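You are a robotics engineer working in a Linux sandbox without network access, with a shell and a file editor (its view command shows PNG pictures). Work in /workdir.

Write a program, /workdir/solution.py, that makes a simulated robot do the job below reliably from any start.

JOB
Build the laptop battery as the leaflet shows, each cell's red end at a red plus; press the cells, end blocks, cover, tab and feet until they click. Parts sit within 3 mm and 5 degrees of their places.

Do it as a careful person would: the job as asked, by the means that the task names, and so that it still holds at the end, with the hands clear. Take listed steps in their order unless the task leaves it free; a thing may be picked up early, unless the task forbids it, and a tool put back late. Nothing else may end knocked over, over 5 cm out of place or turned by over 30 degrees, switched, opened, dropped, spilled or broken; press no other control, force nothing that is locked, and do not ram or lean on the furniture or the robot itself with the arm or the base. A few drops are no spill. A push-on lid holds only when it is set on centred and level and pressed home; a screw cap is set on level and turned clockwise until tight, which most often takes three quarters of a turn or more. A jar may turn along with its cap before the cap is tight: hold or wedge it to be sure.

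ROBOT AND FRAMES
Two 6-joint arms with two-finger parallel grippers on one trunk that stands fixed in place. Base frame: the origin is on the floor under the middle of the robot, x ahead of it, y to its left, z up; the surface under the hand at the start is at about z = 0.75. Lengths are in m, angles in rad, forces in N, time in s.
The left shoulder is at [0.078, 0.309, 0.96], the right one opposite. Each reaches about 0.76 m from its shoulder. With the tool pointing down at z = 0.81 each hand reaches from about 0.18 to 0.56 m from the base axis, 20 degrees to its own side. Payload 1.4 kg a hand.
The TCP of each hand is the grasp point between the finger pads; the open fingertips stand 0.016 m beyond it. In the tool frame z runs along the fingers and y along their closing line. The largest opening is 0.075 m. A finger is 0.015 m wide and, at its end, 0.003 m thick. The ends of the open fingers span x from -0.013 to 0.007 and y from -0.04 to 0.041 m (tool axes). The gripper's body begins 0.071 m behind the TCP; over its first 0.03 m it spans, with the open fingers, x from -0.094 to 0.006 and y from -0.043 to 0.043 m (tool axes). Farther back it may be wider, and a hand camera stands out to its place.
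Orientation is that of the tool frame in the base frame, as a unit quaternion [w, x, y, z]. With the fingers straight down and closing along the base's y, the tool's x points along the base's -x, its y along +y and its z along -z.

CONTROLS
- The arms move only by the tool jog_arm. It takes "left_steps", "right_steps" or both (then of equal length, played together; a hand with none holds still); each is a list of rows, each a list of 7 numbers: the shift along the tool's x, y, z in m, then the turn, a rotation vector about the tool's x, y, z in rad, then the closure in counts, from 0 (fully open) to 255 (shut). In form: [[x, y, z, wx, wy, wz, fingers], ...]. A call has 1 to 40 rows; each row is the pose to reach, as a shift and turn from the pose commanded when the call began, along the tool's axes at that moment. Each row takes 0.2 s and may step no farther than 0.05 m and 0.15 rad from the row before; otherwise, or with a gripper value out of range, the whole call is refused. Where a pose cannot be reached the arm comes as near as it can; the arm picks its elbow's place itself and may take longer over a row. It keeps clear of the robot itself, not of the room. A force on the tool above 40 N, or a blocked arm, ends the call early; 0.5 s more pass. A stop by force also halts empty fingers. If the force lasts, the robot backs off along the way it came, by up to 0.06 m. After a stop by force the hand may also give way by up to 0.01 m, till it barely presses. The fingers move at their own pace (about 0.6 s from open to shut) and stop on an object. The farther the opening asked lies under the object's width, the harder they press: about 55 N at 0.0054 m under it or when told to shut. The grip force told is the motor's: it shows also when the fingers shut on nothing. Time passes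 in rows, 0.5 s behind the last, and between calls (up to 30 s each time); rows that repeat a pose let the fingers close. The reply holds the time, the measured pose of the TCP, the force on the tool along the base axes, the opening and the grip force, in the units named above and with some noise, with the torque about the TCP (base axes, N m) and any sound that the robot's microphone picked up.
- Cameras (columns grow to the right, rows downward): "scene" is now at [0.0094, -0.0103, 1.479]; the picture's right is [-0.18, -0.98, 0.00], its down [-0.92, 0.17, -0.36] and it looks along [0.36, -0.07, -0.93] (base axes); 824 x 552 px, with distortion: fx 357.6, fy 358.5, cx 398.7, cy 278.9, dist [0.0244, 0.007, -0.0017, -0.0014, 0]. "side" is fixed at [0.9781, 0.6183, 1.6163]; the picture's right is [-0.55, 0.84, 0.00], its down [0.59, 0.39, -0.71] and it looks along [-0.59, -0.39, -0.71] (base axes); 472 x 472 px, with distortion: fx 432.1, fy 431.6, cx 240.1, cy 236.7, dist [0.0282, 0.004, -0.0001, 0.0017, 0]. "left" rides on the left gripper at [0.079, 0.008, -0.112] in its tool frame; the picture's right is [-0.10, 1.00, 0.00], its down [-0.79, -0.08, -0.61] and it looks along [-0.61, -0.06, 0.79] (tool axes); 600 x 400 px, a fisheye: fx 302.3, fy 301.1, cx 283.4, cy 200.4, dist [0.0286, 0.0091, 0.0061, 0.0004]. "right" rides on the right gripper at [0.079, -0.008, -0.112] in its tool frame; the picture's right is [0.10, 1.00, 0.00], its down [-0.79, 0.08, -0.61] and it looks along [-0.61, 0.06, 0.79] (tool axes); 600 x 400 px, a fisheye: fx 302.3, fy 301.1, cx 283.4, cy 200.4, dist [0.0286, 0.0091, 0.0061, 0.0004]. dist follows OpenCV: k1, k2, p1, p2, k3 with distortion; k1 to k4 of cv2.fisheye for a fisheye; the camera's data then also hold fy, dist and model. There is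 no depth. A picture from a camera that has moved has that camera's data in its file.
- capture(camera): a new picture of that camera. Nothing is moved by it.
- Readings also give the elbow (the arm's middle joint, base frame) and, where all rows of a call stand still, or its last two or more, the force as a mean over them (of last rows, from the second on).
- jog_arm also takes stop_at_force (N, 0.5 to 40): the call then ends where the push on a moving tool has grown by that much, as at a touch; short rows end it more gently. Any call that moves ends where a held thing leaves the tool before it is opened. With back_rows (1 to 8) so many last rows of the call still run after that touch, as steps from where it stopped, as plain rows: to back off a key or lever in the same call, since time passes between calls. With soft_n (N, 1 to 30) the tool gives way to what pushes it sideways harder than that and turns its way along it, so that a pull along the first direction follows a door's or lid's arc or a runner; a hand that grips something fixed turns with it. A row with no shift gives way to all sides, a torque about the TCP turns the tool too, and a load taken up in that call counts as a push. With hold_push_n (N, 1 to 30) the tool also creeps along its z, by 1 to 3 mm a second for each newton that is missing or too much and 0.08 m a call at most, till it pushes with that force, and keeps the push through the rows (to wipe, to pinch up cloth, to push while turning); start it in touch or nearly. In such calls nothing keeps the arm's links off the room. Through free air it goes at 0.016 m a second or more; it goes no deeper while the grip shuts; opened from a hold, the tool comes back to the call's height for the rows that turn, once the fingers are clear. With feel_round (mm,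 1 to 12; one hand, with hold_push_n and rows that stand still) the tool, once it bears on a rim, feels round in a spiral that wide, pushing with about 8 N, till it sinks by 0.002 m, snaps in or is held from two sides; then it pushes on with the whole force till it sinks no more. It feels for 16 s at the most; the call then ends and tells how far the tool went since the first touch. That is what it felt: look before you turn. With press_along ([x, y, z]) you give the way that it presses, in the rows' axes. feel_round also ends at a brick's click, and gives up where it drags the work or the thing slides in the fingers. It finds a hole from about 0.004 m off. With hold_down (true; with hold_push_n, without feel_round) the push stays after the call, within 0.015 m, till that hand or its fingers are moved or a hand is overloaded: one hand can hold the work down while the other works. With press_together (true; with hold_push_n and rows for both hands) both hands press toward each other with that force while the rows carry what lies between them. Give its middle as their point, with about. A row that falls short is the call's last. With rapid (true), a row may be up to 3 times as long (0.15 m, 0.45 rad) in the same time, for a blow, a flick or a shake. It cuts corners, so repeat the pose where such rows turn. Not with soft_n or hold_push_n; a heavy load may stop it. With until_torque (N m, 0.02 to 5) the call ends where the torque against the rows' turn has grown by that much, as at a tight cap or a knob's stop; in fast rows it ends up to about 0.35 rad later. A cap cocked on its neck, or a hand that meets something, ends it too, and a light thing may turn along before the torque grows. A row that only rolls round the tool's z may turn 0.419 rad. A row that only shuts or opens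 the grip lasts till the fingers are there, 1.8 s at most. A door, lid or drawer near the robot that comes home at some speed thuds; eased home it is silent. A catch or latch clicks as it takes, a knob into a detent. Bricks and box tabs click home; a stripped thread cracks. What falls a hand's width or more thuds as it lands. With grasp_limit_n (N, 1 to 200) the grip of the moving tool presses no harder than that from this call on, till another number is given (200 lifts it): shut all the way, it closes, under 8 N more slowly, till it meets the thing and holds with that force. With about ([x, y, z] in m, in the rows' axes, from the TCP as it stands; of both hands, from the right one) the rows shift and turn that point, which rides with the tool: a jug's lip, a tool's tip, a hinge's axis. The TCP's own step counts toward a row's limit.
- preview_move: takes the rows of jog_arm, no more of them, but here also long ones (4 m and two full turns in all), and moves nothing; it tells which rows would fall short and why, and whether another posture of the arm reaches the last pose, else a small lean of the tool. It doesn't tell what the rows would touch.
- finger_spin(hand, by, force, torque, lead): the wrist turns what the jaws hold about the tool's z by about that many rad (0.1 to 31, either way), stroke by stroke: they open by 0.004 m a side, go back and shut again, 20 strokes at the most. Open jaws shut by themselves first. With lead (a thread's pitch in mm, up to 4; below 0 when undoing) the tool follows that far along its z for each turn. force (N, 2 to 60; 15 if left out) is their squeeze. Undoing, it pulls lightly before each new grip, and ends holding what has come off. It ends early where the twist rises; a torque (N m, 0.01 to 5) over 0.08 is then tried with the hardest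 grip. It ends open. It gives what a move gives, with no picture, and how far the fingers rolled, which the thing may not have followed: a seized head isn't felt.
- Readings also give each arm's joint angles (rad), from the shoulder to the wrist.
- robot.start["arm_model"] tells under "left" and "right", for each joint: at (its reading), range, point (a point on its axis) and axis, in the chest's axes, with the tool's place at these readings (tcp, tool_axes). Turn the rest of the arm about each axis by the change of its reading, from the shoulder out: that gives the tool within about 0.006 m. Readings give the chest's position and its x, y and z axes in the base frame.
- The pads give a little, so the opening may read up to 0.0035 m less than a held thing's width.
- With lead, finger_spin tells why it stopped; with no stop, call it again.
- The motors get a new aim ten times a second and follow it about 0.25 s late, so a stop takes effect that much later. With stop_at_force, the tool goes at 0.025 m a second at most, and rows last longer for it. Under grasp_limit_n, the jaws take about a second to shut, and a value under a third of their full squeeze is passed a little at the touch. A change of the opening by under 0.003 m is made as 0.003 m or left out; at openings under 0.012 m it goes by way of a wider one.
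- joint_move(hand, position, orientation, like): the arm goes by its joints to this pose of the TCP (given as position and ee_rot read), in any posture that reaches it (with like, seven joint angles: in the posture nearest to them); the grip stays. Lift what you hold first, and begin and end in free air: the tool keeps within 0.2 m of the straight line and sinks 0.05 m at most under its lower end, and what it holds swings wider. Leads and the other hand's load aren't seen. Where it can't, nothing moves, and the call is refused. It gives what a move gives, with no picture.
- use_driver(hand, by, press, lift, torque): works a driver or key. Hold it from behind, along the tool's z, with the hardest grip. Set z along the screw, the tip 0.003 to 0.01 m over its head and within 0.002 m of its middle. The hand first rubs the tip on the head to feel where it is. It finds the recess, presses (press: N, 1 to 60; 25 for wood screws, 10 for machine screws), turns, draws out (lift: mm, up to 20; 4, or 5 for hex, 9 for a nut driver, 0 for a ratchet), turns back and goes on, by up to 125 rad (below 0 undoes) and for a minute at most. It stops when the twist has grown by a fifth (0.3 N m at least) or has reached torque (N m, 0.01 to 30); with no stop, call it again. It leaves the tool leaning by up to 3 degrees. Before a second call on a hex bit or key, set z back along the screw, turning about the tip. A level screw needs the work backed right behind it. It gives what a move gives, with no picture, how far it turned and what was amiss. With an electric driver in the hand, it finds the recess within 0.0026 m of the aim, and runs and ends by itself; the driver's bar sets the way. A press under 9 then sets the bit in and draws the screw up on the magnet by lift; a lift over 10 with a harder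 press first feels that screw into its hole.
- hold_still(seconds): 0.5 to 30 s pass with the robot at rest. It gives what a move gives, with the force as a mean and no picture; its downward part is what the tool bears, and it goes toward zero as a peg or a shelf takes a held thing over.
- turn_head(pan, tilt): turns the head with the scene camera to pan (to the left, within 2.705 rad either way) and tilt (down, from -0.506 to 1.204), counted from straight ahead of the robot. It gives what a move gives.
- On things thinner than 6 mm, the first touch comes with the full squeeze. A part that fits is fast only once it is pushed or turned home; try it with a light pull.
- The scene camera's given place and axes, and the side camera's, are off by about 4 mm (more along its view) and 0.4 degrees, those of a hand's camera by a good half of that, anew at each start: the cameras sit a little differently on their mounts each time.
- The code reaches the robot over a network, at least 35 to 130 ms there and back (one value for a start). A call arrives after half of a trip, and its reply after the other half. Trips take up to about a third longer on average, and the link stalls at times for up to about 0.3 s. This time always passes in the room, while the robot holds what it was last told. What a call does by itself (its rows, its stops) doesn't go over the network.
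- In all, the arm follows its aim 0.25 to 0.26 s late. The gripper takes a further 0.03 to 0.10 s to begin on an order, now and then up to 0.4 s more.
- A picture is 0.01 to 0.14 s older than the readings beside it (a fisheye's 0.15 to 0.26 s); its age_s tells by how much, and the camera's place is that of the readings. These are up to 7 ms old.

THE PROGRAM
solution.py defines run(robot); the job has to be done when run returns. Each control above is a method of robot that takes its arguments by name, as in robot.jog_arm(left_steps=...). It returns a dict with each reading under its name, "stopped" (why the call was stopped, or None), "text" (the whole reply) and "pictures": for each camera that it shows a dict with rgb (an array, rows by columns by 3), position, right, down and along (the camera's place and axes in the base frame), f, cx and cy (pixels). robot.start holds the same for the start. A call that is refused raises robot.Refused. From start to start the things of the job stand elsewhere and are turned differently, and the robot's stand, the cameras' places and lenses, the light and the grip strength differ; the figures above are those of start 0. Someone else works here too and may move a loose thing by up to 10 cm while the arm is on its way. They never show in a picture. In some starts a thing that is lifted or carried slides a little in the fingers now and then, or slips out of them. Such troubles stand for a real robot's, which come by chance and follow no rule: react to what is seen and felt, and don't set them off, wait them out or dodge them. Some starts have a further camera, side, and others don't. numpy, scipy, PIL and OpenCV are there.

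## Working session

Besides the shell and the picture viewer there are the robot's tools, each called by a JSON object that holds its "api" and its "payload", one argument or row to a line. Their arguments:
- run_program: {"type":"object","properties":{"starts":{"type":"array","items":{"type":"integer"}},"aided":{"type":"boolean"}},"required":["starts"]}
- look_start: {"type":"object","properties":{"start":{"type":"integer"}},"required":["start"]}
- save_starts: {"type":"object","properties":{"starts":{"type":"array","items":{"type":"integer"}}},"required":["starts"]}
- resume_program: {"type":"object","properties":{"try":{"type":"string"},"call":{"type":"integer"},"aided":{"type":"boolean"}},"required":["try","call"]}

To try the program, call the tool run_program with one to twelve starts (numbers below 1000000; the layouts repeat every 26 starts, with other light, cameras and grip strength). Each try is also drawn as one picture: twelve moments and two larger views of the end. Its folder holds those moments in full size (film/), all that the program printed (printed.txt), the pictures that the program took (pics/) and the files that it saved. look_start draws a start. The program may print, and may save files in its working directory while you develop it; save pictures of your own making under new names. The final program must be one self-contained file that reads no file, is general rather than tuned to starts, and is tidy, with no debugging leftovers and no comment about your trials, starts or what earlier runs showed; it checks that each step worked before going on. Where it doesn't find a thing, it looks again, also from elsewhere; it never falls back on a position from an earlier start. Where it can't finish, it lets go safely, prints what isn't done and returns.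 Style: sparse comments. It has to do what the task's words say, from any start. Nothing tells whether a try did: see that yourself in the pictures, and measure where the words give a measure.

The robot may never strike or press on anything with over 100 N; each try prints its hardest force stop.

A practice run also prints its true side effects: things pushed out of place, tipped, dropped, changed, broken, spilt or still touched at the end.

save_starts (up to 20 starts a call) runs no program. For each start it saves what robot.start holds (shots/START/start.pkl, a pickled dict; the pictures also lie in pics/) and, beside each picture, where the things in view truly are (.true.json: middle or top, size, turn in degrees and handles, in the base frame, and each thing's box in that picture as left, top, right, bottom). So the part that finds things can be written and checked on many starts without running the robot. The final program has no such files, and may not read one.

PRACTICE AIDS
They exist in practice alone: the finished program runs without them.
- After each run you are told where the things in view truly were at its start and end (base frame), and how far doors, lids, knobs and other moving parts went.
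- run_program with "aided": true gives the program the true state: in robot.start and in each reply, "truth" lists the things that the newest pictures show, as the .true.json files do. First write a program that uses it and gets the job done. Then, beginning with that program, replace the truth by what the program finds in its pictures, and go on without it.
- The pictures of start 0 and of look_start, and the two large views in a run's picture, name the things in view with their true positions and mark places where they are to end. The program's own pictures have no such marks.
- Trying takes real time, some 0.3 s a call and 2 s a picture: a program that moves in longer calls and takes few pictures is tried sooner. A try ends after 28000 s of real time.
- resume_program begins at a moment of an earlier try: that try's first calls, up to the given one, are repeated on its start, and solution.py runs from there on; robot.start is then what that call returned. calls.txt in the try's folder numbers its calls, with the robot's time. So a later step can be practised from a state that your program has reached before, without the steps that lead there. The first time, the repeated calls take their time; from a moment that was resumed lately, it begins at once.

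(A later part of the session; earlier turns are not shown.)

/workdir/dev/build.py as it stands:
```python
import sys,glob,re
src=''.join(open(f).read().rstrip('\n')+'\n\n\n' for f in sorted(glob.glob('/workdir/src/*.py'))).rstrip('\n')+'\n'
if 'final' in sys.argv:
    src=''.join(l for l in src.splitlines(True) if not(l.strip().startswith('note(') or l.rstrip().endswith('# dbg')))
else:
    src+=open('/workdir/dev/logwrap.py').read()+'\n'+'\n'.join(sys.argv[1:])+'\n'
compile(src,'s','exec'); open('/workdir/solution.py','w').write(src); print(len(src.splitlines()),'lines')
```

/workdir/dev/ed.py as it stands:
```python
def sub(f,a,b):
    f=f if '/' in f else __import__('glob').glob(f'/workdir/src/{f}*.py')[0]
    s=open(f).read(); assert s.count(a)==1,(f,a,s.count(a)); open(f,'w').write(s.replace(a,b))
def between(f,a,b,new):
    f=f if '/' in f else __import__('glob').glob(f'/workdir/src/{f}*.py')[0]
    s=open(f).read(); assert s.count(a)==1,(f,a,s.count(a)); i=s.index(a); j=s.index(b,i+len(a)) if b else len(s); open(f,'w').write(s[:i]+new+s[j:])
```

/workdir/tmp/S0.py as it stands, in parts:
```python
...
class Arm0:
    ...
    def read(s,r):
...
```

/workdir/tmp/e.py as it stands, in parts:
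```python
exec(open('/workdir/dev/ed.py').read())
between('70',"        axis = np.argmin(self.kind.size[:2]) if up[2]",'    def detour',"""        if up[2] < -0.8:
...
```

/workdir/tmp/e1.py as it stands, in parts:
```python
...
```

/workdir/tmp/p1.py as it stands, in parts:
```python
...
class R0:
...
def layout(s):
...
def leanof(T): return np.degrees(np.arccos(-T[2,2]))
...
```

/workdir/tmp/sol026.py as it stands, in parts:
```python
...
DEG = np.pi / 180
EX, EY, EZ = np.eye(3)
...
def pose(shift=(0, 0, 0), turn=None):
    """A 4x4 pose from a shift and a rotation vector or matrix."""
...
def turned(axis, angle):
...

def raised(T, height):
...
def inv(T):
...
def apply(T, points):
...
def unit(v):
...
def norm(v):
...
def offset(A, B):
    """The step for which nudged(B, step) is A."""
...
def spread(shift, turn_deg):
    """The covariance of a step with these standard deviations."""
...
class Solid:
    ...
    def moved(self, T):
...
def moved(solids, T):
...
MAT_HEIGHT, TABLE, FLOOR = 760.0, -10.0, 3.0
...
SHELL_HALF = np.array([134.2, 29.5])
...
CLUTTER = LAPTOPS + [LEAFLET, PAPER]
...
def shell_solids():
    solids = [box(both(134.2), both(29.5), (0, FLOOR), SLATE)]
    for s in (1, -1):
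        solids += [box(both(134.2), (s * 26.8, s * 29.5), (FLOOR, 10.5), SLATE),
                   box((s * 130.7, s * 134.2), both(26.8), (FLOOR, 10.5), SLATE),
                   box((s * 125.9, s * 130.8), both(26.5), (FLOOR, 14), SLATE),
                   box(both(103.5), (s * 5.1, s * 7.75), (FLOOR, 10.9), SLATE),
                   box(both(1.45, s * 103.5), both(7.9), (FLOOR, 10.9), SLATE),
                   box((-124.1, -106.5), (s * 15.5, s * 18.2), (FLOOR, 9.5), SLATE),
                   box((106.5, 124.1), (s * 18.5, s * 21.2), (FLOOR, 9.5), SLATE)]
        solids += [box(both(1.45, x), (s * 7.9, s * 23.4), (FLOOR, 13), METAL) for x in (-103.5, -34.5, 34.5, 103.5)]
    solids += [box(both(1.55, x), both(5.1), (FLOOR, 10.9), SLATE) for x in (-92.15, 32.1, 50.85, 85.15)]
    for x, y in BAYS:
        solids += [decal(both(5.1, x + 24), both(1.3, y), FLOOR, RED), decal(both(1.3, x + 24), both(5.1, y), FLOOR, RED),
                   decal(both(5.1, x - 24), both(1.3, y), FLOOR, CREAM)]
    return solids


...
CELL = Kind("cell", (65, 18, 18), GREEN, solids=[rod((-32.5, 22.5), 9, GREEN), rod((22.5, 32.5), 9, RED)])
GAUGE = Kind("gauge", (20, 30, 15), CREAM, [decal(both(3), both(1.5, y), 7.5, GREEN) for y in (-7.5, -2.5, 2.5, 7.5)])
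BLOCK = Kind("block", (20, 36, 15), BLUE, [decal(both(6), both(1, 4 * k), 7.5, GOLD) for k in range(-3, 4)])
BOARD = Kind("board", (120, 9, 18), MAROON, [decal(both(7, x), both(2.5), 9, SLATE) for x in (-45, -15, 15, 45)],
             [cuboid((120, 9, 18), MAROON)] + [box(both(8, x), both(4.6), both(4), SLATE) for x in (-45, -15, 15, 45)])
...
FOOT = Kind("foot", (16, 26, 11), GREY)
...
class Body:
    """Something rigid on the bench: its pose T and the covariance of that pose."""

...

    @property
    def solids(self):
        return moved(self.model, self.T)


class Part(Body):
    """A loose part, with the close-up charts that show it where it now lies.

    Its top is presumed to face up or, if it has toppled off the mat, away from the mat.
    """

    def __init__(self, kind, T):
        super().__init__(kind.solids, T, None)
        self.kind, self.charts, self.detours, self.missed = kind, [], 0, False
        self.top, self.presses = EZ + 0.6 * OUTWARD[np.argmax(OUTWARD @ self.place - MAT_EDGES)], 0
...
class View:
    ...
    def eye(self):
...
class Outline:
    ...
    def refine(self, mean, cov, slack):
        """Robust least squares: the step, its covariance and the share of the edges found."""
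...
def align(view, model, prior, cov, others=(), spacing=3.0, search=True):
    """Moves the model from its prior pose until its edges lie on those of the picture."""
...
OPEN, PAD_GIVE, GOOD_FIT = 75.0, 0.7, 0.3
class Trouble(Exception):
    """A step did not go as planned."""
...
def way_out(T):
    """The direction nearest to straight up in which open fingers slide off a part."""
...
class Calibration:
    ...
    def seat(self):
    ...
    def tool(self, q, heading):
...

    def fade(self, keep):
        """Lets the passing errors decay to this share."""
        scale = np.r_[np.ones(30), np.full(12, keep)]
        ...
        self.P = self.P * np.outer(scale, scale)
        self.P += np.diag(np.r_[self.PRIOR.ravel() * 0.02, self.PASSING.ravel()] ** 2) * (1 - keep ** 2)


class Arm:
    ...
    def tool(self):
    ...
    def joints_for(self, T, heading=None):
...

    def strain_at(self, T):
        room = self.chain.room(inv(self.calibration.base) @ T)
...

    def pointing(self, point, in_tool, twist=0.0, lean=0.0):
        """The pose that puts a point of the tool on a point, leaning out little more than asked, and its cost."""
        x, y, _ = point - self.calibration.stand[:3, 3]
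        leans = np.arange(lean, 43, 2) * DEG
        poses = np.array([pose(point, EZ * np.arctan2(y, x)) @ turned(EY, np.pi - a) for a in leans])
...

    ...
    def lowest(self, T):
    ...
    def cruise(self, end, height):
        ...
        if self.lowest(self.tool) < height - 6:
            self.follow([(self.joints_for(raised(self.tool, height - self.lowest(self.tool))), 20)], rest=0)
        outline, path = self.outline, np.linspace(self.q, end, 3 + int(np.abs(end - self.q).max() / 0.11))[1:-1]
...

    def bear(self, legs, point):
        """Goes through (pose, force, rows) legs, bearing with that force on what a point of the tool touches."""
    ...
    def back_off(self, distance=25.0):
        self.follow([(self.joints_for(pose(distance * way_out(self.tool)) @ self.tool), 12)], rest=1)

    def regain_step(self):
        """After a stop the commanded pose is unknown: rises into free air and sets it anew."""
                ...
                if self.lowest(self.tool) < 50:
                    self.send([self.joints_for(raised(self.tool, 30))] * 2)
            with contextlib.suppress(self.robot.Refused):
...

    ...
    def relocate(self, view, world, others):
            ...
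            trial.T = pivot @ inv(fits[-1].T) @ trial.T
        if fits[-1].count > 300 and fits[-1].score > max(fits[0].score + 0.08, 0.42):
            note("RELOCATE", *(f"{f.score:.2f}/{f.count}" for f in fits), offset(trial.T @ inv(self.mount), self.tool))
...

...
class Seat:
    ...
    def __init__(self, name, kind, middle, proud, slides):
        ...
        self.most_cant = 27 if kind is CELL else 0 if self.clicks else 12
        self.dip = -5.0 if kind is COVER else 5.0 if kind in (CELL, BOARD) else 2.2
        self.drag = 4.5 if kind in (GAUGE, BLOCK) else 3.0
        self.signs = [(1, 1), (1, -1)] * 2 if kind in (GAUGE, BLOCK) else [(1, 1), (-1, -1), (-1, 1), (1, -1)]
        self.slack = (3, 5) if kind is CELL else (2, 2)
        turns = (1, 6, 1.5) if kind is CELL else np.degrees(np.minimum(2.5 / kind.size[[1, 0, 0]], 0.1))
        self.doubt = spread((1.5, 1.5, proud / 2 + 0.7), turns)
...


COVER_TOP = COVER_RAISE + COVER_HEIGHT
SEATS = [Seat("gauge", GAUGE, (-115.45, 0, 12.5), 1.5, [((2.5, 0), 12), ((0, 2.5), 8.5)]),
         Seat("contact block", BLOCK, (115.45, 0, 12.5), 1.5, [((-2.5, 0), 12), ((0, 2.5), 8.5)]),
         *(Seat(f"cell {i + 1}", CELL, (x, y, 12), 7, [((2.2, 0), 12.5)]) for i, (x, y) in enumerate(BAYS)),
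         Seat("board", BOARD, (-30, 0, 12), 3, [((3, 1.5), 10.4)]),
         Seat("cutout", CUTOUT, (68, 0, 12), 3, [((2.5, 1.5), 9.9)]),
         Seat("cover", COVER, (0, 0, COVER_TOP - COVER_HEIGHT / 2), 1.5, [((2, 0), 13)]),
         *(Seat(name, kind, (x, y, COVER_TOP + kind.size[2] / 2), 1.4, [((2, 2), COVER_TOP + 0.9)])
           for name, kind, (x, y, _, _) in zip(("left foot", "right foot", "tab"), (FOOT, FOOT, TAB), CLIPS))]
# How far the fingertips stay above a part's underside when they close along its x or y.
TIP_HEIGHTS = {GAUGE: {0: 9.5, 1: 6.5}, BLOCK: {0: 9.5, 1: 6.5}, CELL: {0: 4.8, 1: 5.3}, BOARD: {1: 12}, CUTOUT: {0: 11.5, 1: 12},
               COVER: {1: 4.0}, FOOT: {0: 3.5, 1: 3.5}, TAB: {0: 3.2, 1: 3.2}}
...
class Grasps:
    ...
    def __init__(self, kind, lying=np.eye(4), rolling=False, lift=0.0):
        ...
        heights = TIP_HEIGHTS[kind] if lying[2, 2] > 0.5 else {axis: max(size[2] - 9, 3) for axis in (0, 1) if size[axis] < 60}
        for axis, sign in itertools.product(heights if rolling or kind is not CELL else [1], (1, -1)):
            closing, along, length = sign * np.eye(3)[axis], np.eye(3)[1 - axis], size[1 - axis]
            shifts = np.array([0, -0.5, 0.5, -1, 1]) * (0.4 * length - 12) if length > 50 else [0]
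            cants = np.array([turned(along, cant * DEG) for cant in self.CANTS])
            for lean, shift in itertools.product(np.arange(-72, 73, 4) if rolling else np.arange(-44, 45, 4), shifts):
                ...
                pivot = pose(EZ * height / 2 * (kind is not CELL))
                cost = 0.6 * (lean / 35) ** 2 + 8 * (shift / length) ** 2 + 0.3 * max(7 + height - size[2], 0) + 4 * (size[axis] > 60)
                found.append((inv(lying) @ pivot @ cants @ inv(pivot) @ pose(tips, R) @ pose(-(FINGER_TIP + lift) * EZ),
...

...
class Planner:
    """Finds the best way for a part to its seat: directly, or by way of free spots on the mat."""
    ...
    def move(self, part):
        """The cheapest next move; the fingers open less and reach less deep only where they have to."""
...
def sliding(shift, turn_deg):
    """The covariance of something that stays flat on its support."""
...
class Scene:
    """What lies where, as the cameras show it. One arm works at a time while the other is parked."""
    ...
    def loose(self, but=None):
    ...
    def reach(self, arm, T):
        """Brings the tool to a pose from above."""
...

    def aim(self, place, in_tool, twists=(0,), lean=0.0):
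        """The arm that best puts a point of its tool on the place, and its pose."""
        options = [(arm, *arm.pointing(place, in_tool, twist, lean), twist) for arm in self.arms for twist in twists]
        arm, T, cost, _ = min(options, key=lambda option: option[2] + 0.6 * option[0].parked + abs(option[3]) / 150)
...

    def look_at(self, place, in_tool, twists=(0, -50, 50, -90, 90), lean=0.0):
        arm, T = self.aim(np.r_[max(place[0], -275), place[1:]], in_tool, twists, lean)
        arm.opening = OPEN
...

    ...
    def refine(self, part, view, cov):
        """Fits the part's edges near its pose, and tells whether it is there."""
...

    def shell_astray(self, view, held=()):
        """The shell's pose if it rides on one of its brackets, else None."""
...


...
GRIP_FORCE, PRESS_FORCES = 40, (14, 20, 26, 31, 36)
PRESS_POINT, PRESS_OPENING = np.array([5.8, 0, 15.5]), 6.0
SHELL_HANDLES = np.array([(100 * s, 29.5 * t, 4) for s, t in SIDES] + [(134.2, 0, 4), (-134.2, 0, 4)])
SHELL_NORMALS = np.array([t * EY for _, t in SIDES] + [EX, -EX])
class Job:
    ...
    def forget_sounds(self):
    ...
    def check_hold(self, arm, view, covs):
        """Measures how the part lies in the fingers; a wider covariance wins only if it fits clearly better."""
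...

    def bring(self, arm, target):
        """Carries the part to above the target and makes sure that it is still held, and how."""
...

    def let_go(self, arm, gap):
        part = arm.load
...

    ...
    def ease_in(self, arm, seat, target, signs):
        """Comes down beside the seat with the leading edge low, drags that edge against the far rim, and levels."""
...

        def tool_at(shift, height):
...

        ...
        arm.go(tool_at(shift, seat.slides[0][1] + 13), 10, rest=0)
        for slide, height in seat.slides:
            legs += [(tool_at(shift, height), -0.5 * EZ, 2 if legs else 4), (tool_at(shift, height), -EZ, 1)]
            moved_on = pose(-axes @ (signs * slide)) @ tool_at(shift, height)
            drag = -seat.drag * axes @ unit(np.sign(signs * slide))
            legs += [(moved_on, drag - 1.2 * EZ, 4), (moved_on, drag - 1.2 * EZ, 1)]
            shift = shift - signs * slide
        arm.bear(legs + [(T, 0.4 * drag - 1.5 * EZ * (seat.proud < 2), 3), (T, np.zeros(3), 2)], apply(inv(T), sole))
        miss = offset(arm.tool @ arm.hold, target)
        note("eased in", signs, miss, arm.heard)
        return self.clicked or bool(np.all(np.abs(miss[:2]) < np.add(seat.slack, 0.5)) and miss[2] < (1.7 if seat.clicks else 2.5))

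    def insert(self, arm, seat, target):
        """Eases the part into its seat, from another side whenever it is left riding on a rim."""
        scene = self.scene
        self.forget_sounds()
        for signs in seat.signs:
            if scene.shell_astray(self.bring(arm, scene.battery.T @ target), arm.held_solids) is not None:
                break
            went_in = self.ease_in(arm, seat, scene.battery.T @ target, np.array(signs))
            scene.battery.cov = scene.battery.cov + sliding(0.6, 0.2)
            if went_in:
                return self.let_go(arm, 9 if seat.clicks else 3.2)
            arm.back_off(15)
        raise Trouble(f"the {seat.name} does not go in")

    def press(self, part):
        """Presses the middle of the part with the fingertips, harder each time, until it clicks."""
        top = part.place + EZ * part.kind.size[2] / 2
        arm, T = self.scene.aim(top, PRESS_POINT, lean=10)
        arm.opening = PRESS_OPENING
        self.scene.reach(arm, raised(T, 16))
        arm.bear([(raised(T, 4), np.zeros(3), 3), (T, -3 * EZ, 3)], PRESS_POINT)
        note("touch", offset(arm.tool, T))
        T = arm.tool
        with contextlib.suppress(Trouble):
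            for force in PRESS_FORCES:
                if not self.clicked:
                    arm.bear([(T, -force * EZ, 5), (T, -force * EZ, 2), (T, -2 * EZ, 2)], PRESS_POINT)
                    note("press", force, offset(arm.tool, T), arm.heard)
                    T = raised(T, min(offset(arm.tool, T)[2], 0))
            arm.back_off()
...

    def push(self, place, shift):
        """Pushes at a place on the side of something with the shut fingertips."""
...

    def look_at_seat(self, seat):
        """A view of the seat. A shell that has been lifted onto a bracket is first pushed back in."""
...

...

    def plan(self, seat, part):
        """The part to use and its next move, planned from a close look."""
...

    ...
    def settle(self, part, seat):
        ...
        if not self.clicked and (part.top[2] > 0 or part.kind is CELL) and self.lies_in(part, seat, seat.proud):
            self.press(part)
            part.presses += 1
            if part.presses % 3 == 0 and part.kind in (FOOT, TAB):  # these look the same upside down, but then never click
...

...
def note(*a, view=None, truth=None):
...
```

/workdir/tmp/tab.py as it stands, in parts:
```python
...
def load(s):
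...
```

```bash
cd /workdir; cp -r src tmp/src_026; cat > tmp/ed8.py <<'E'
exec(open('dev/ed.py').read())
# 1 relocate
sub('60',"""        if fits[-1].count > 300 and fits[-1].score > max(fits[0].score + 0.08, 0.42):""",
"""        if fits[-1].count > (300 if fits[0].score < 0.35 else 700) and fits[-1].score > max(fits[0].score + 0.08, 0.42):""")
# pointing
sub('60',"""    def pointing(self, point, in_tool, twist=0.0, lean=0.0):""","""    def pointing(self, point, in_tool, twist=0.0, lean=0.0, facing=None):""")
sub('60',"""        x, y, _ = point - self.calibration.stand[:3, 3]
""","""        x, y, _ = point - self.calibration.stand[:3, 3] if facing is None else facing
""")
# 6 lifted
sub('60',"""    def strain_at(self, T):""",'''    def lifted(self, shift):
        """Joint angles that lift the tool by the shift or, at the end of its reach, by the shoulder alone."""
        try:
            return self.joints_for(pose(shift) @ self.tool)
        except Trouble:
            return self.q - np.eye(6)[1] * norm(shift) / 500

    def strain_at(self, T):''')
sub('60',"self.joints_for(raised(self.tool, height - self.lowest(self.tool)))","self.lifted(EZ * (height - self.lowest(self.tool)))")
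sub('60',"self.joints_for(pose(distance * way_out(self.tool)) @ self.tool)","self.lifted(distance * way_out(self.tool))")
sub('60',"self.joints_for(raised(self.tool, 30))","self.lifted(30 * EZ)")
# model
sub('40',"(s * 15.5, s * 18.2), (FLOOR, 9.5)","(s * 15.5, s * 18.2), (FLOOR, 10.3)")
sub('40',"(s * 18.5, s * 21.2), (FLOOR, 9.5)","(s * 18.5, s * 21.2), (FLOOR, 10.3)")
# seats
sub('70',"""5.0 if kind in (CELL, BOARD) else 2.2
""","""5.0 if kind in (CELL, BOARD) else (2.2, 3.5) if kind in (GAUGE, BLOCK) else 2.2
""")
sub('70',"[((2.5, 0), 12), ((0, 2.5), 8.5)]","[((2.5, 0), 12), ((0, 4), 9)]")
sub('70',"[((-2.5, 0), 12), ((0, 2.5), 8.5)]","[((-2.5, 0), 12), ((0, 4), 9)]")
sub('70',"[((2, 2), COVER_TOP + 0.9)]","[((2, 2.4), COVER_TOP + 0.9)]")
sub('70',"""        self.slack = (3, 5) if kind is CELL else (2, 2)
""","""        self.slack = np.array([3, 5] if kind is CELL else [2, 2])
        self.press_opening, self.facing = (26, EY) if kind is CELL else (6, None)
""")
# end grasp
sub('70',"CELL: {0: 4.8, 1: 5.3}","CELL: {0: 11.5, 1: 5.3}")
sub('70',"itertools.product(heights if rolling or kind is not CELL else [1], (1, -1))","itertools.product(heights, (1, -1))")
sub('70',"turned(along, cant * DEG)","turned(EX if kind is CELL else along, cant * DEG)")
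sub('70',"4 * (size[axis] > 60)","(size[axis] > 60)")
# scene
sub('80',"""    def aim(self, place, in_tool, twists=(0,), lean=0.0):""","""    def aim(self, place, in_tool, twists=(0,), **posture):""")
sub('80',"arm.pointing(place, in_tool, twist, lean), twist)","arm.pointing(place, in_tool, twist, **posture), twist)")
sub('80',"twists=(0, -50, 50, -90, 90), lean=0.0):","twists=(0, -50, 50, -90, 90), **posture):")
sub('80',"in_tool, twists, lean)","in_tool, twists, **posture)")
between('80',"    def shell_astray(",None,'''    @property
    def shell_home(self):
        return turned(EZ, np.pi * (self.battery.T[0, 0] < 0))

    def shell_astray(self, view):
        """The shell's pose if it seems to ride on one of its brackets, else None."""
        fittings = [solid for solid in self.bench.model if solid.middle[2] > 0]
        rest = [self.table, *CLUTTER, *self.loose(), *(solid for solid in self.bench.model if solid not in fittings)]
        seen = align(view, fittings, np.eye(4), spread(2.5, 0.8), self.battery.solids + rest, 4.0).T
        fit = align(view, self.battery.model, seen @ raised(self.shell_home, 2), spread((3, 4, 2), (5, 1.2, 2)), moved(fittings + rest, seen), 4.0)
        T = inv(seen) @ fit.T
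        note("shell", f"{fit.score:.2f}/{fit.count}", T)
        return T if fit.score > 0.35 and fit.count > 250 and T[2, 3] + np.abs(T[2, :2]) @ SHELL_HALF > 4 else None
''')
# job
sub('90',"PRESS_POINT, PRESS_OPENING = np.array([5.8, 0, 15.5]), 6.0","PRESS_POINT = np.array([5.8, 0, 15.5])")
between('90',"    def bring(self","    def let_go(",'''    def look_at_load(self, arm):
        view = self.scene.look(arm)
        if arm.load.kind is not FOOT:  # grey on grey shows too little
            self.check_hold(arm, view, [spread((0.5, 0.3, 0.4), (0.4, 1.5, 0.4)), spread((3, 0.3, 3), (0.5, 4, 0.5))])

    def bring(self, arm, target):
        """Carries the part to above the target and makes sure that it is still held, and how."""
        self.scene.reach(arm, raised(target @ inv(arm.hold), 22))
        if abs(arm.width + PAD_GIVE - self.last_move.width) > 4:
            raise Trouble(f"the {arm.load.kind.name} has slipped out")
        self.look_at_load(arm)

''')
between('90',"        for slide, height in seat.slides:","    def push(",'''        for slide, height in seat.slides:
            legs += [(tool_at(shift, height - 0.7), np.zeros(3), 4), (tool_at(shift, height), -(2.5 if legs else 1.2) * EZ, 2)]
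            moved_on = pose(-axes @ (signs * slide)) @ tool_at(shift, height)
            drag = -seat.drag * axes @ unit(np.sign(signs * slide))
            legs += [(moved_on, drag - 1.2 * EZ, 4), (moved_on, drag - 1.2 * EZ, 1)]
            shift = shift - signs * slide
        arm.bear(legs + [(T, 0.4 * drag - 1.5 * EZ * (seat.proud < 2), 3), (T, np.zeros(3), 2)], apply(inv(T), sole))
        note("read", offset(arm.tool @ arm.hold, target))

    def went_in(self, arm, seat, target):
        """Looks whether the held part is in its seat. The load bends the arm, so the calibration must not learn from this."""
        calibration = copy.deepcopy(arm.calibration)
        arm.calibration.fade(0, 2)
        self.look_at_load(arm)
        miss = offset(arm.tool @ arm.hold, self.scene.battery.T @ target)
        note("eased in", self.signs, miss, arm.heard, arm.tool @ arm.hold, truth=seat.kind)
        arm.calibration = calibration
        self.scene.battery.cov = self.scene.battery.cov + sliding(0.6, 0.2)
        return self.clicked or bool(np.all(np.abs(miss[:2]) < seat.slack) and miss[2] < (1.7 if seat.clicks else 2.5))

    def insert(self, arm, seat, target):
        """Eases the part into its seat, from another side whenever it is left riding on a rim."""
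        battery = self.scene.battery
        self.forget_sounds()
        for x, y in seat.signs:
            self.bring(arm, battery.T @ target)
            lean = battery.T[:3, 1] @ arm.tool[:3, 2]
            signs = np.array([x, np.sign(lean) if abs(lean) > 0.22 else y])  # a leaning tool can drag a part, but not shove it
            self.signs = signs * 1.0  # dbg
            self.ease_in(arm, seat, battery.T @ target, signs)
            if self.went_in(arm, seat, target):
                return self.let_go(arm, 9 if seat.clicks else 3.2)
            arm.back_off(15)
        raise Trouble(f"the {seat.name} does not go in")

    def press(self, part, seat):
        """Presses the part with the fingertips, harder each time, until it clicks; a cocked cell toward its high end."""
        uphill = part.T[:3, 0] * np.clip(np.round(part.T[2, 0] / 0.09), -1, 1) * (part.kind is CELL)
        arm, T = self.scene.aim(part.place + EZ * part.kind.size[2] / 2 + 10 * uphill, PRESS_POINT, lean=10, facing=seat.facing)
        arm.opening = seat.press_opening
        self.scene.reach(arm, raised(T, 16))
        arm.bear([(raised(T, 4), np.zeros(3), 3), (T, np.zeros(3), 2), (T, -3 * EZ, 2)], PRESS_POINT)
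        note("touch", offset(arm.tool, T))
        T = arm.tool
        with contextlib.suppress(Trouble):
            for force in PRESS_FORCES:
                if not self.clicked:
                    push = -force * EZ - 3 * uphill
                    arm.bear([(T, push, 5), (T, push, 2), (T, -2 * EZ, 2)], PRESS_POINT)
                    note("press", force, offset(arm.tool, T), arm.heard)
                    T = raised(T, min(offset(arm.tool, T)[2], 0))
            arm.back_off()
        arm.regain_step()

''')
between('90',"    def look_at_seat(","    def plan(",'''    def reseat_shell(self):
        """Looks at both ends of the shell in turn, and pushes it back in if it has been lifted onto a bracket."""
        scene, fine = self.scene, 0
        for end, overshoot in zip(itertools.cycle((125, -125)), np.arange(3, 9, 0.5)):
            astray = scene.shell_astray(scene.look_at(np.array([end, 0, 10]), (10, 0, 60)))
            fine = fine + 1 if astray is None else 0
            if fine == 2:
                return
            if astray is not None:
                normals = SHELL_NORMALS @ scene.shell_home[:3, :3].T
                shifts = np.sum((apply(astray, SHELL_HANDLES) - apply(scene.shell_home, SHELL_HANDLES)) * normals, 1)
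                i = shifts.argmax()
                note("push shell", i, shifts[i])
                self.push(apply(astray, SHELL_HANDLES[i]), -(shifts[i] + overshoot) * normals[i])
                scene.battery.T, scene.battery.cov = scene.shell_home, sliding(1, 0.4)
        raise Trouble("the shell is out of its brackets")

    def look_at_seat(self, seat):
        scene = self.scene
        look = functools.partial(scene.look_at, apply(scene.battery.T, seat.T[:3, 3]), PRESS_POINT + 35 * EZ, (0,), lean=10, facing=seat.facing)
        view = look()
        if scene.shell_astray(view) is None:
            return view
        self.reseat_shell()
        return look()

    def lies_in(self, part, seat, height):
        """Looks whether the part lies in its seat, at most so high above its place."""
        scene, believed = self.scene, part.T
        view = self.look_at_seat(seat)
        place = min((scene.battery.T @ T for T in seat.ways), key=lambda T: norm(T[:3, 0] - believed[:3, 0]))
        for start, doubt in ((raised(place, height), seat.doubt), (raised(place, height / 2), 2 * seat.doubt)):
            part.T = start
            if scene.refine(part, view, doubt):
                miss = offset(part.T, place)
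                note("in seat", miss)
                most_turn = (np.inf, 15 if part.presses else 4, 6) if seat.kind is CELL else 8 if height else 4
                return bool(np.all(np.abs(miss[:2]) < seat.slack) and miss[2] < height + 2 and np.all(np.abs(miss[3:]) / DEG < most_turn))
        part.T = believed
        return False

''')
sub('90',"self.press(part)\n","self.press(part, seat)\n")
sub('60',"""    def fade(self, keep):
        \"\"\"Lets the passing errors decay to this share.\"\"\"""","""    def fade(self, keep, size=1.0):
        \"\"\"Lets the passing errors decay to this share, and allows for new ones.\"\"\"""")
sub('60',"self.PASSING.ravel()] ** 2) * (1 - keep ** 2)","self.PASSING.ravel() * size] ** 2) * (1 - keep ** 2)")
E
python3 tmp/ed8.py && python3 dev/build.py; cat tmp/p1.py; grep -h "refine cell" runs/026_*/dbg.txt | grep False
```

```text
1951 lines
exec(open('/workdir/dev/common.py').read())
class R0:
    def __init__(s,n): s.start=start(n)
def layout(s):
    out=[]
    for k,T,tl in trueparts(s):
        R=T[:3,:3]; xy=T[:2,3]
        if k is CELL: tl=0
        if tl>80 or (k is BOARD and tl>30): R=R@pose(turn=np.cross(np.eye(3)[np.argmin(k.size[:2])],EZ)*np.pi/2)[:3,:3]
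        g=np.stack(np.meshgrid(np.arange(-12,12,.5),np.arange(-12,12,.5)),-1).reshape(-1,2)+xy
        P=resting(k.size,np.tile(R,(len(g),1,1)),g,3<tl<80); P=P[norm(P[:,:3,3]-T[:3,3]).argmin()]
        b=Body(k.solids,P,None); b.kind=k; out.append(b)
    arms=[Arm(R0(s),side) for side in ('right','left')]
    for A in arms: A.calibration=Calibration(A.chain,FR[s][0])
    return out,arms
def leanof(T): return np.degrees(np.arccos(-T[2,2]))
if __name__=='__main__':
  print(len(HAND_POINTS))
  for s in eval(sys.argv[1]):
    parts,arms=layout(s); fixed=bench_solids()+CLUTTER+shell_solids(); o=''; t=time.time()
    for seat in SEATS:
        k=seat.kind; G=Grasps(k); best=(np.inf,)
        S=raised(seat.T,seat.proud or 3); tg=[S] if k in (CELL,COVER) else [S,S@turned(EZ,np.pi)]; cand=[p for p in parts if p.kind is k]
        if not cand: o+=f' ({k.name} unseen)'; continue
        why=[]
        for A in arms:
            ct,tt=G.rate(A,tg,{CELL:27,BOARD:12,CUTOUT:12}.get(k,0),0 if k in (BOARD,CUTOUT) else 8,fixed)
            for p in cand:
                src=[p.T]
                cs,_=G.rate(A,src,27,PICK_GAP,fixed,[q.kind.hull.moved(q.T) for q in parts]); c=cs.min(0)+ct.min(0)+G.costs; i=c.argmin(); why+=[(cs.min(),ct.min())]
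                if c[i]<best[0]: best=(c[i],p,A,leanof(tt[ct[:,i].argmin(),i]),cs.min(0)[i],ct.min(0)[i])
        if len(best)==1: o+=f' [{seat.name} NONE src{min(w[0] for w in why):.1f} seat{min(w[1] for w in why):.1f}]'; parts.remove(cand[0])
        else:
            parts.remove(best[1])
            if best[0]>2.5: o+=f' {seat.name}({best[2].side[0]} {best[0]:.1f}={best[4]:.1f}+{best[5]:.1f} L{best[3]:.0f})'
        fixed=fixed+moved(k.solids if k is COVER else [k.hull],seat.T)
    print(s,f'{time.time()-t:.0f}s',o,flush=True)
180 refine cell 0.37/180 False [68.8 17.9 18.9 0.0 2.9 0.1] TRUE [68.0 17.2 19.0] y0 t10
182 refine cell 0.36/177 False [68.1 17.2 19.3 0.0 3.3 0.6] TRUE [68.0 17.2 19.0] y0 t10
192 refine cell 0.08/143 False [80.0 28.5 8.2 5.4 -1.1 -5.5] TRUE [68.0 17.2 18.0] y0 t13
524 refine cell 0.14/168 False [-324.1 30.2 8.1 7.2 13.4 -155.1] TRUE [-308.3 21.6 10.0] y-145 t9
527 refine cell 0.07/105 False [-328.6 31.7 7.6 7.6 14.0 -147.7] TRUE [-308.3 21.6 10.0] y-145 t9
```

```bash
cd /workdir; cat > tmp/p5.py <<'E'
__name__='x'; exec(open('/workdir/tmp/p1.py').read())
for s in eval(sys.argv[1]):
    parts,arms=layout(s); S=Scene(R0(s)); S.arms=arms; S.parts=parts=[Part(p.kind,p.T) for p in parts]; o=''; t=time.time()
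    for seat in SEATS[:8]:
        k=seat.kind; cand=[p for p in parts if p.kind is k]
        p=min(cand,key=Planner(S,seat).ease)
        if k is CELL:
          for n in range(3):
            m=Planner(S,seat).move(p)
            if m is None: o+=f' [NONE]'; break
            for A in arms: A.parked=A is not m.arm
            if m.final:
                try: pl=f'{leanof(S.aim(seat.T[:3,3]+16*EZ,PRESS_POINT,lean=10,facing=EY)[1]):.0f}'
                except Trouble: pl='X'
                o+=f' {m.arm.side[0]}{"E" if m.width>60 else "s"}{m.cost:.1f}L{leanof(m.leave):.0f}p{pl}'
                break
            tg=m.leave@m.hold; p.detours+=1
            o+=f' >{"E" if m.width>60 else "s"}'
            p.T=tg
        parts.remove(p)
        S.battery.model=S.battery.model+moved(k.solids,seat.T)
    print(s,f'{time.time()-t:.0f}s',o,flush=True)
E
(python3 tmp/p5.py '[0,1,4,6,9]' & python3 tmp/p5.py '[11,13,18,19,21]'; wait)
```

```text
11 6s  ls1.4L25p30 ls1.4L32p38 ls2.9L41p28 ls0.5L10p22 ls0.8L32p30 lE4.1L46p22
0 7s  ls0.7L16p16 ls0.5L25p24 ls0.9L36p10 ls0.1L7p10 ls0.2L13p16 ls2.4L13p26
13 6s  rs0.9L28p18 rs0.6L4p10 rs0.7L28p10 rs1.6L28p10 rs1.1L40p10 [NONE]
1 6s  ls0.6L16p12 ls0.4L21p22 ls0.9L32p14 ls0.1L4p10 ls2.0L7p14 >s ls0.4L25p10
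18 7s  ls1.4L36p30 ls1.4L44p42 ls4.7L40p32 ls0.6L20p24 >s ls0.7L36p36 >s ls1.5L41p24
4 7s  ls0.9L21p22 ls0.8L32p36 ls2.0L41p36 ls0.3L13p16 >s ls0.4L25p28 >s ls0.9L40p28
6 6s  ls1.5L25p32 ls1.6L44p42 ls3.9L41p32 ls0.5L25p26 ls1.3L32p36 >s ls1.7L41p24
9 4s  rs1.7L40p34 rs1.6L40p26 rs1.7L23p20 ls1.3L32p32 ls2.2L30p18 lE5.6L56p12
19 12s  rs4.0L41p42 >s rs2.4L41p36 >s rs2.0L40p28 lE2.6L48p42 >s rs1.4L40p28 >s rs5.1L17p20
21 5s  rs1.5L36p30 rs1.9L10p22 rs3.2L25p18 ls2.2L30p40 >s rs0.9L24p14 rs8.0L21p10
```

```bash
cd /workdir; python3 - <<'E'
exec(open('dev/ed.py').read())
sub('60',"np.arange(lean, 43, 2)","np.arange(lean, 49, 2)")
E
python3 dev/build.py
df -h . | tail -1
```

```text
1951 lines
/dev/vda        252G  4.7G   77G   6% /
```

{"api": "run_program", "payload": {
  "starts": [30,37,44,45,6,9,21,22,13,16,5,15],
  "aided": true
}}

```text
start 30: the program ran to its end; ended at 1534 s after 811 calls; force stops 1, the hardest at 40 N; side effects: none; picture: runs/028_start30/film.png
truly, at the start (base frame, m): red protection board middle [0.629, -0.16, 0.769], turned -89.0 degrees; yellow thermal cutout middle [0.578, -0.222, 0.769], turned -21.0 degrees; green round cell middle [0.396, 0.284, 0.769], turned -76.0 degrees; green round cell middle [0.418, 0.19, 0.769], turned 104.0 degrees; green round cell middle [0.452, 0.297, 0.769], turned 104.0 degrees; green round cell middle [0.475, 0.204, 0.769], turned -76.0 degrees; green round cell middle [0.54, 0.33, 0.769], turned -109.0 degrees; green round cell middle [0.531, 0.217, 0.769], turned -76.0 degrees; blue contact block middle [0.411, -0.064, 0.762], turned -104.0 degrees; white charge gauge middle [0.476, -0.178, 0.767], turned 107.0 degrees; black battery cover middle [0.461, 0.013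, 0.768], turned -76.0 degrees; orange release tab middle [0.559, -0.338, 0.755], turned -18.0 degrees; grey battery foot middle [0.651, -0.004, 0.758], turned -80.0 degrees; grey battery foot middle [0.686, -0.316, 0.755], turned -133.0 degrees; battery mat board middle [0.517, 0.027, 0.758], turned -76.0 degrees; grey battery shell middle [0.556, 0.036, 0.768], turned -76.0 degrees
truly, at the end (base frame, m): red protection board middle [0.548, 0.066, 0.772], turned -76.0 degrees; yellow thermal cutout middle [0.571, -0.029, 0.772], turned -76.0 degrees; green round cell middle [0.588, -0.026, 0.773], turned -75.0 degrees; green round cell middle [0.555, -0.034, 0.772], turned -75.0 degrees; green round cell middle [0.522, 0.1, 0.772], turned -76.0 degrees; green round cell middle [0.556, 0.108, 0.772], turned -76.0 degrees; green round cell middle [0.538, 0.033, 0.772], turned -76.0 degrees; green round cell middle [0.572, 0.041, 0.773], turned -75.0 degrees; blue contact block middle [0.582, -0.075, 0.773], turned -77.0 degrees; white charge gauge middle [0.528, 0.149, 0.773], turned 104.0 degrees; black battery cover middle [0.555, 0.037, 0.779], turned -76.0 degrees; orange release tab middle [0.568, 0.04, 0.79], turned -76.0 degrees; grey battery foot middle [0.575, -0.043, 0.79], turned -77.0 degrees; grey battery foot middle [0.536, 0.116, 0.79], turned -77.0 degrees; battery leaflet middle [0.419, 0.605, 0.883], turned -56.0 degrees; top key middle [0.589, 0.413, 0.774], slid to -0.0 (shut 0.0, open 0.002)
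truly, parts that move: top key slides from 0 (shut) to 2 (open) mm: -0 at the start, -0 to -0 on the way, -0 at the end; brk key slides from 0 (shut) to 2 (open) mm: -0 at the start, -0 to -0 on the way, -0 at the end; power button slides from 0 (shut) to 1 (open) mm: -0 at the start, -0 to -0 on the way, -0 at the end; f five key slides from 0 (shut) to 2 (open) mm: -0 at the start, -0 to -0 on the way, -0 at the end; louder button slides from 0 (shut) to 1 (open) mm: -0 at the start, -0 to -0 on the way, -0 at the end; quieter button slides from 0 (shut) to 1 (open) mm: -0 at the start, -0 to -0 on the way, -0 at the end; f two key slides from 0 (shut) to 2 (open) mm: -0 at the start, -0 to -0 on the way, -0 at the end; f one key slides from 0 (shut) to 2 (open) mm: -0 at the start, -0 to -0 on the way, -0 at the end
Trouble: the grasp of the block failed
Trouble: the right hand cannot reach
Trouble: the contact block is not seated
Trouble: the cell 1 is not seated
Trouble: the cell 4 is not seated
Trouble: the grasp of the cell failed
Trouble: the right hand cannot reach
Trouble: the foot is not where it was
Trouble: the foot is not where it was
Trouble: the foot is not where it was
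Trouble: the foot is not where it was
Trouble: the foot is not where it was
Trouble: the foot is not where it was
Trouble: the foot is not where it was
The battery is built.
calls 811 sim s 1534 MB 185 real s 1653 cpu s 197

start 37: the program ran to its end; ended at 476 s after 227 calls; force stops 0; side effects: none; picture: runs/028_start37/film.png
truly, at the start (base frame, m): red protection board middle [0.515, -0.38, 0.759], turned -37.0 degrees; yellow thermal cutout middle [0.385, -0.248, 0.759], turned -41.0 degrees; green round cell middle [0.463, 0.278, 0.769], turned -91.0 degrees; green round cell middle [0.461, 0.182, 0.769], turned 89.0 degrees; green round cell middle [0.521, 0.277, 0.769], turned 89.0 degrees; green round cell middle [0.519, 0.181, 0.769], turned -91.0 degrees; green round cell middle [0.616, 0.273, 0.769], turned -75.0 degrees; green round cell middle [0.577, 0.18, 0.769], turned -91.0 degrees; blue contact block middle [0.616, -0.058, 0.767], turned -165.0 degrees; white charge gauge middle [0.495, -0.263, 0.767], turned 25.0 degrees; black battery cover middle [0.458, 0.0, 0.768], turned -91.0 degrees; orange release tab middle [0.412, -0.372, 0.755], turned -21.0 degrees; grey battery foot middle [0.379, -0.315, 0.755], turned 164.0 degrees; grey battery foot middle [0.384, -0.155, 0.755], turned 130.0 degrees; battery leaflet middle [0.571, 0.595, 0.883], turned -73.0 degrees; battery mat board middle [0.516, -0.001, 0.758], turned -91.0 degrees
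truly, at the end (base frame, m): red protection board middle [0.515, -0.38, 0.759], turned -37.0 degrees; yellow thermal cutout middle [0.385, -0.248, 0.759], turned -41.0 degrees; green round cell middle [0.463, 0.278, 0.769], turned -91.0 degrees; green round cell middle [0.461, 0.182, 0.769], turned 89.0 degrees; green round cell middle [0.521, 0.277, 0.769], turned 89.0 degrees; green round cell middle [0.519, 0.181, 0.769], turned -91.0 degrees; green round cell middle [0.618, 0.274, 0.769], turned -75.0 degrees; green round cell middle [0.577, 0.18, 0.769], turned -91.0 degrees; blue contact block middle [0.616, -0.058, 0.767], turned -165.0 degrees; white charge gauge middle [0.438, -0.18, 0.775], turned 29.0 degrees; black battery cover middle [0.484, -0.066, 0.768], turned -88.0 degrees; orange release tab middle [0.412, -0.372, 0.755], turned -21.0 degrees; grey battery foot middle [0.379, -0.315, 0.755], turned 164.0 degrees; grey battery foot middle [0.384, -0.155, 0.755], turned 130.0 degrees; battery leaflet middle [0.571, 0.595, 0.883], turned -73.0 degrees
truly, parts that move: top key slides from 0 (shut) to 2 (open) mm: -0 at the start, -0 to -0 on the way, -0 at the end; f five key slides from 0 (shut) to 2 (open) mm: -0 at the start, -0 to -0 on the way, -0 at the end; louder button slides from 0 (shut) to 1 (open) mm: -0 at the start, -0 to -0 on the way, -0 at the end; quieter button slides from 0 (shut) to 1 (open) mm: -0 at the start, -0 to -0 on the way, -0 at the end; f two key slides from 0 (shut) to 2 (open) mm: -0 at the start, -0 to -0 on the way, -0 at the end; front right heat sink screw turns from 0 (shut) to 2320 (open) degrees: 0 at the start, 0 to 0 on the way, 0 at the end; fan wheel turns from 0 (shut) to 360 (open) degrees: -0 at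 the start, -0 to -0 on the way, -0 at the end
Trouble: the gauge is not where it was
Trouble: the gauge is not under the fingers
Trouble: something is in the way of the left hand
Trouble: the gauge is not under the fingers
Trouble: something is in the way of the left hand
Trouble: the gauge is not under the fingers
Trouble: the left arm stopped short: out of reach
Trouble: the gauge is not under the fingers
Trouble: the grasp of the gauge failed
Trouble: the gauge is not under the fingers
Not done: gauge, contact block, cell 1, cell 2, cell 3, cell 4, cell 5, cell 6, board, cutout, cover, left foot, right foot, tab
calls 227 sim s 476 MB 183 real s 458 cpu s 46

start 44: the program ran to its end; ended at 919 s after 498 calls; force stops 1, the hardest at 40 N; side effects: none; picture: runs/028_start44/film.png
truly, at the start (base frame, m): red protection board middle [0.596, -0.349, 0.759], turned -6.0 degrees; yellow thermal cutout middle [0.476, -0.369, 0.759], turned 43.0 degrees; green round cell middle [0.433, 0.283, 0.771], turned -172.0 degrees; green round cell middle [0.451, 0.169, 0.769], turned 96.0 degrees; green round cell middle [0.499, 0.27, 0.769], turned 96.0 degrees; green round cell middle [0.509, 0.175, 0.769], turned -84.0 degrees; green round cell middle [0.556, 0.306, 0.77], turned 131.0 degrees; green round cell middle [0.56, 0.236, 0.769], turned 5.0 degrees; blue contact block middle [0.636, -0.129, 0.767], turned -177.0 degrees; white charge gauge middle [0.529, -0.205, 0.767], turned 100.0 degrees; black battery cover middle [0.469, -0.012, 0.768], turned -84.0 degrees; orange release tab middle [0.534, -0.288, 0.765], turned 152.0 degrees; grey battery foot middle [0.588, -0.259, 0.765], turned 26.0 degrees; grey battery foot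 middle [0.412, -0.182, 0.755], turned -175.0 degrees; battery leaflet middle [0.509, 0.58, 0.883], turned -64.0 degrees; top key middle [0.65, 0.366, 0.774], slid to -0.0 (shut 0.0, open 0.002)
truly, at the end (base frame, m): red protection board middle [0.565, 0.028, 0.772], turned 95.0 degrees; yellow thermal cutout middle [0.575, -0.069, 0.772], turned 96.0 degrees; green round cell middle [0.551, -0.004, 0.773], turned -83.0 degrees; green round cell middle [0.544, 0.065, 0.772], turned -85.0 degrees; green round cell middle [0.592, -0.069, 0.772], turned -84.0 degrees; green round cell middle [0.578, 0.068, 0.772], turned -84.0 degrees; green round cell middle [0.557, -0.072, 0.772], turned -84.0 degrees; green round cell middle [0.585, 0.0, 0.772], turned -84.0 degrees; blue contact block middle [0.579, -0.117, 0.773], turned 96.0 degrees; white charge gauge middle [0.556, 0.113, 0.773], turned 95.0 degrees; black battery cover middle [0.568, -0.002, 0.779], turned -84.0 degrees; orange release tab middle [0.581, -0.001, 0.79], turned 95.0 degrees; grey battery foot middle [0.56, 0.08, 0.79], turned 96.0 degrees; grey battery foot middle [0.576, -0.084, 0.79], turned 95.0 degrees; battery leaflet middle [0.509, 0.58, 0.883], turned -64.0 degrees
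truly, parts that move: top key slides from 0 (shut) to 2 (open) mm: -0 at the start, -0 to -0 on the way, -0 at the end; brk key slides from 0 (shut) to 2 (open) mm: -0 at the start, -0 to -0 on the way, -0 at the end; f five key slides from 0 (shut) to 2 (open) mm: -0 at the start, -0 to -0 on the way, -0 at the end; f four key slides from 0 (shut) to 2 (open) mm: -0 at the start, -0 to -0 on the way, -0 at the end; louder button slides from 0 (shut) to 1 (open) mm: -0 at the start, -0 to -0 on the way, -0 at the end; quieter button slides from 0 (shut) to 1 (open) mm: -0 at the start, -0 to -0 on the way, -0 at the end; f two key slides from 0 (shut) to 2 (open) mm: -0 at the start, -0 to -0 on the way, -0 at the end; front left heat sink screw turns from 0 (shut) to 2320 (open) degrees: 0 at the start, 0 to 0 on the way, 0 at the end
Trouble: the gauge is not where it was
Trouble: the cell 2 is not seated
Trouble: the foot is not where it was
The battery is built.
calls 498 sim s 919 MB 184 real s 1001 cpu s 87

start 45: the program ran to its end; ended at 783 s after 429 calls; force stops 0; side effects: none; picture: runs/028_start45/film.png
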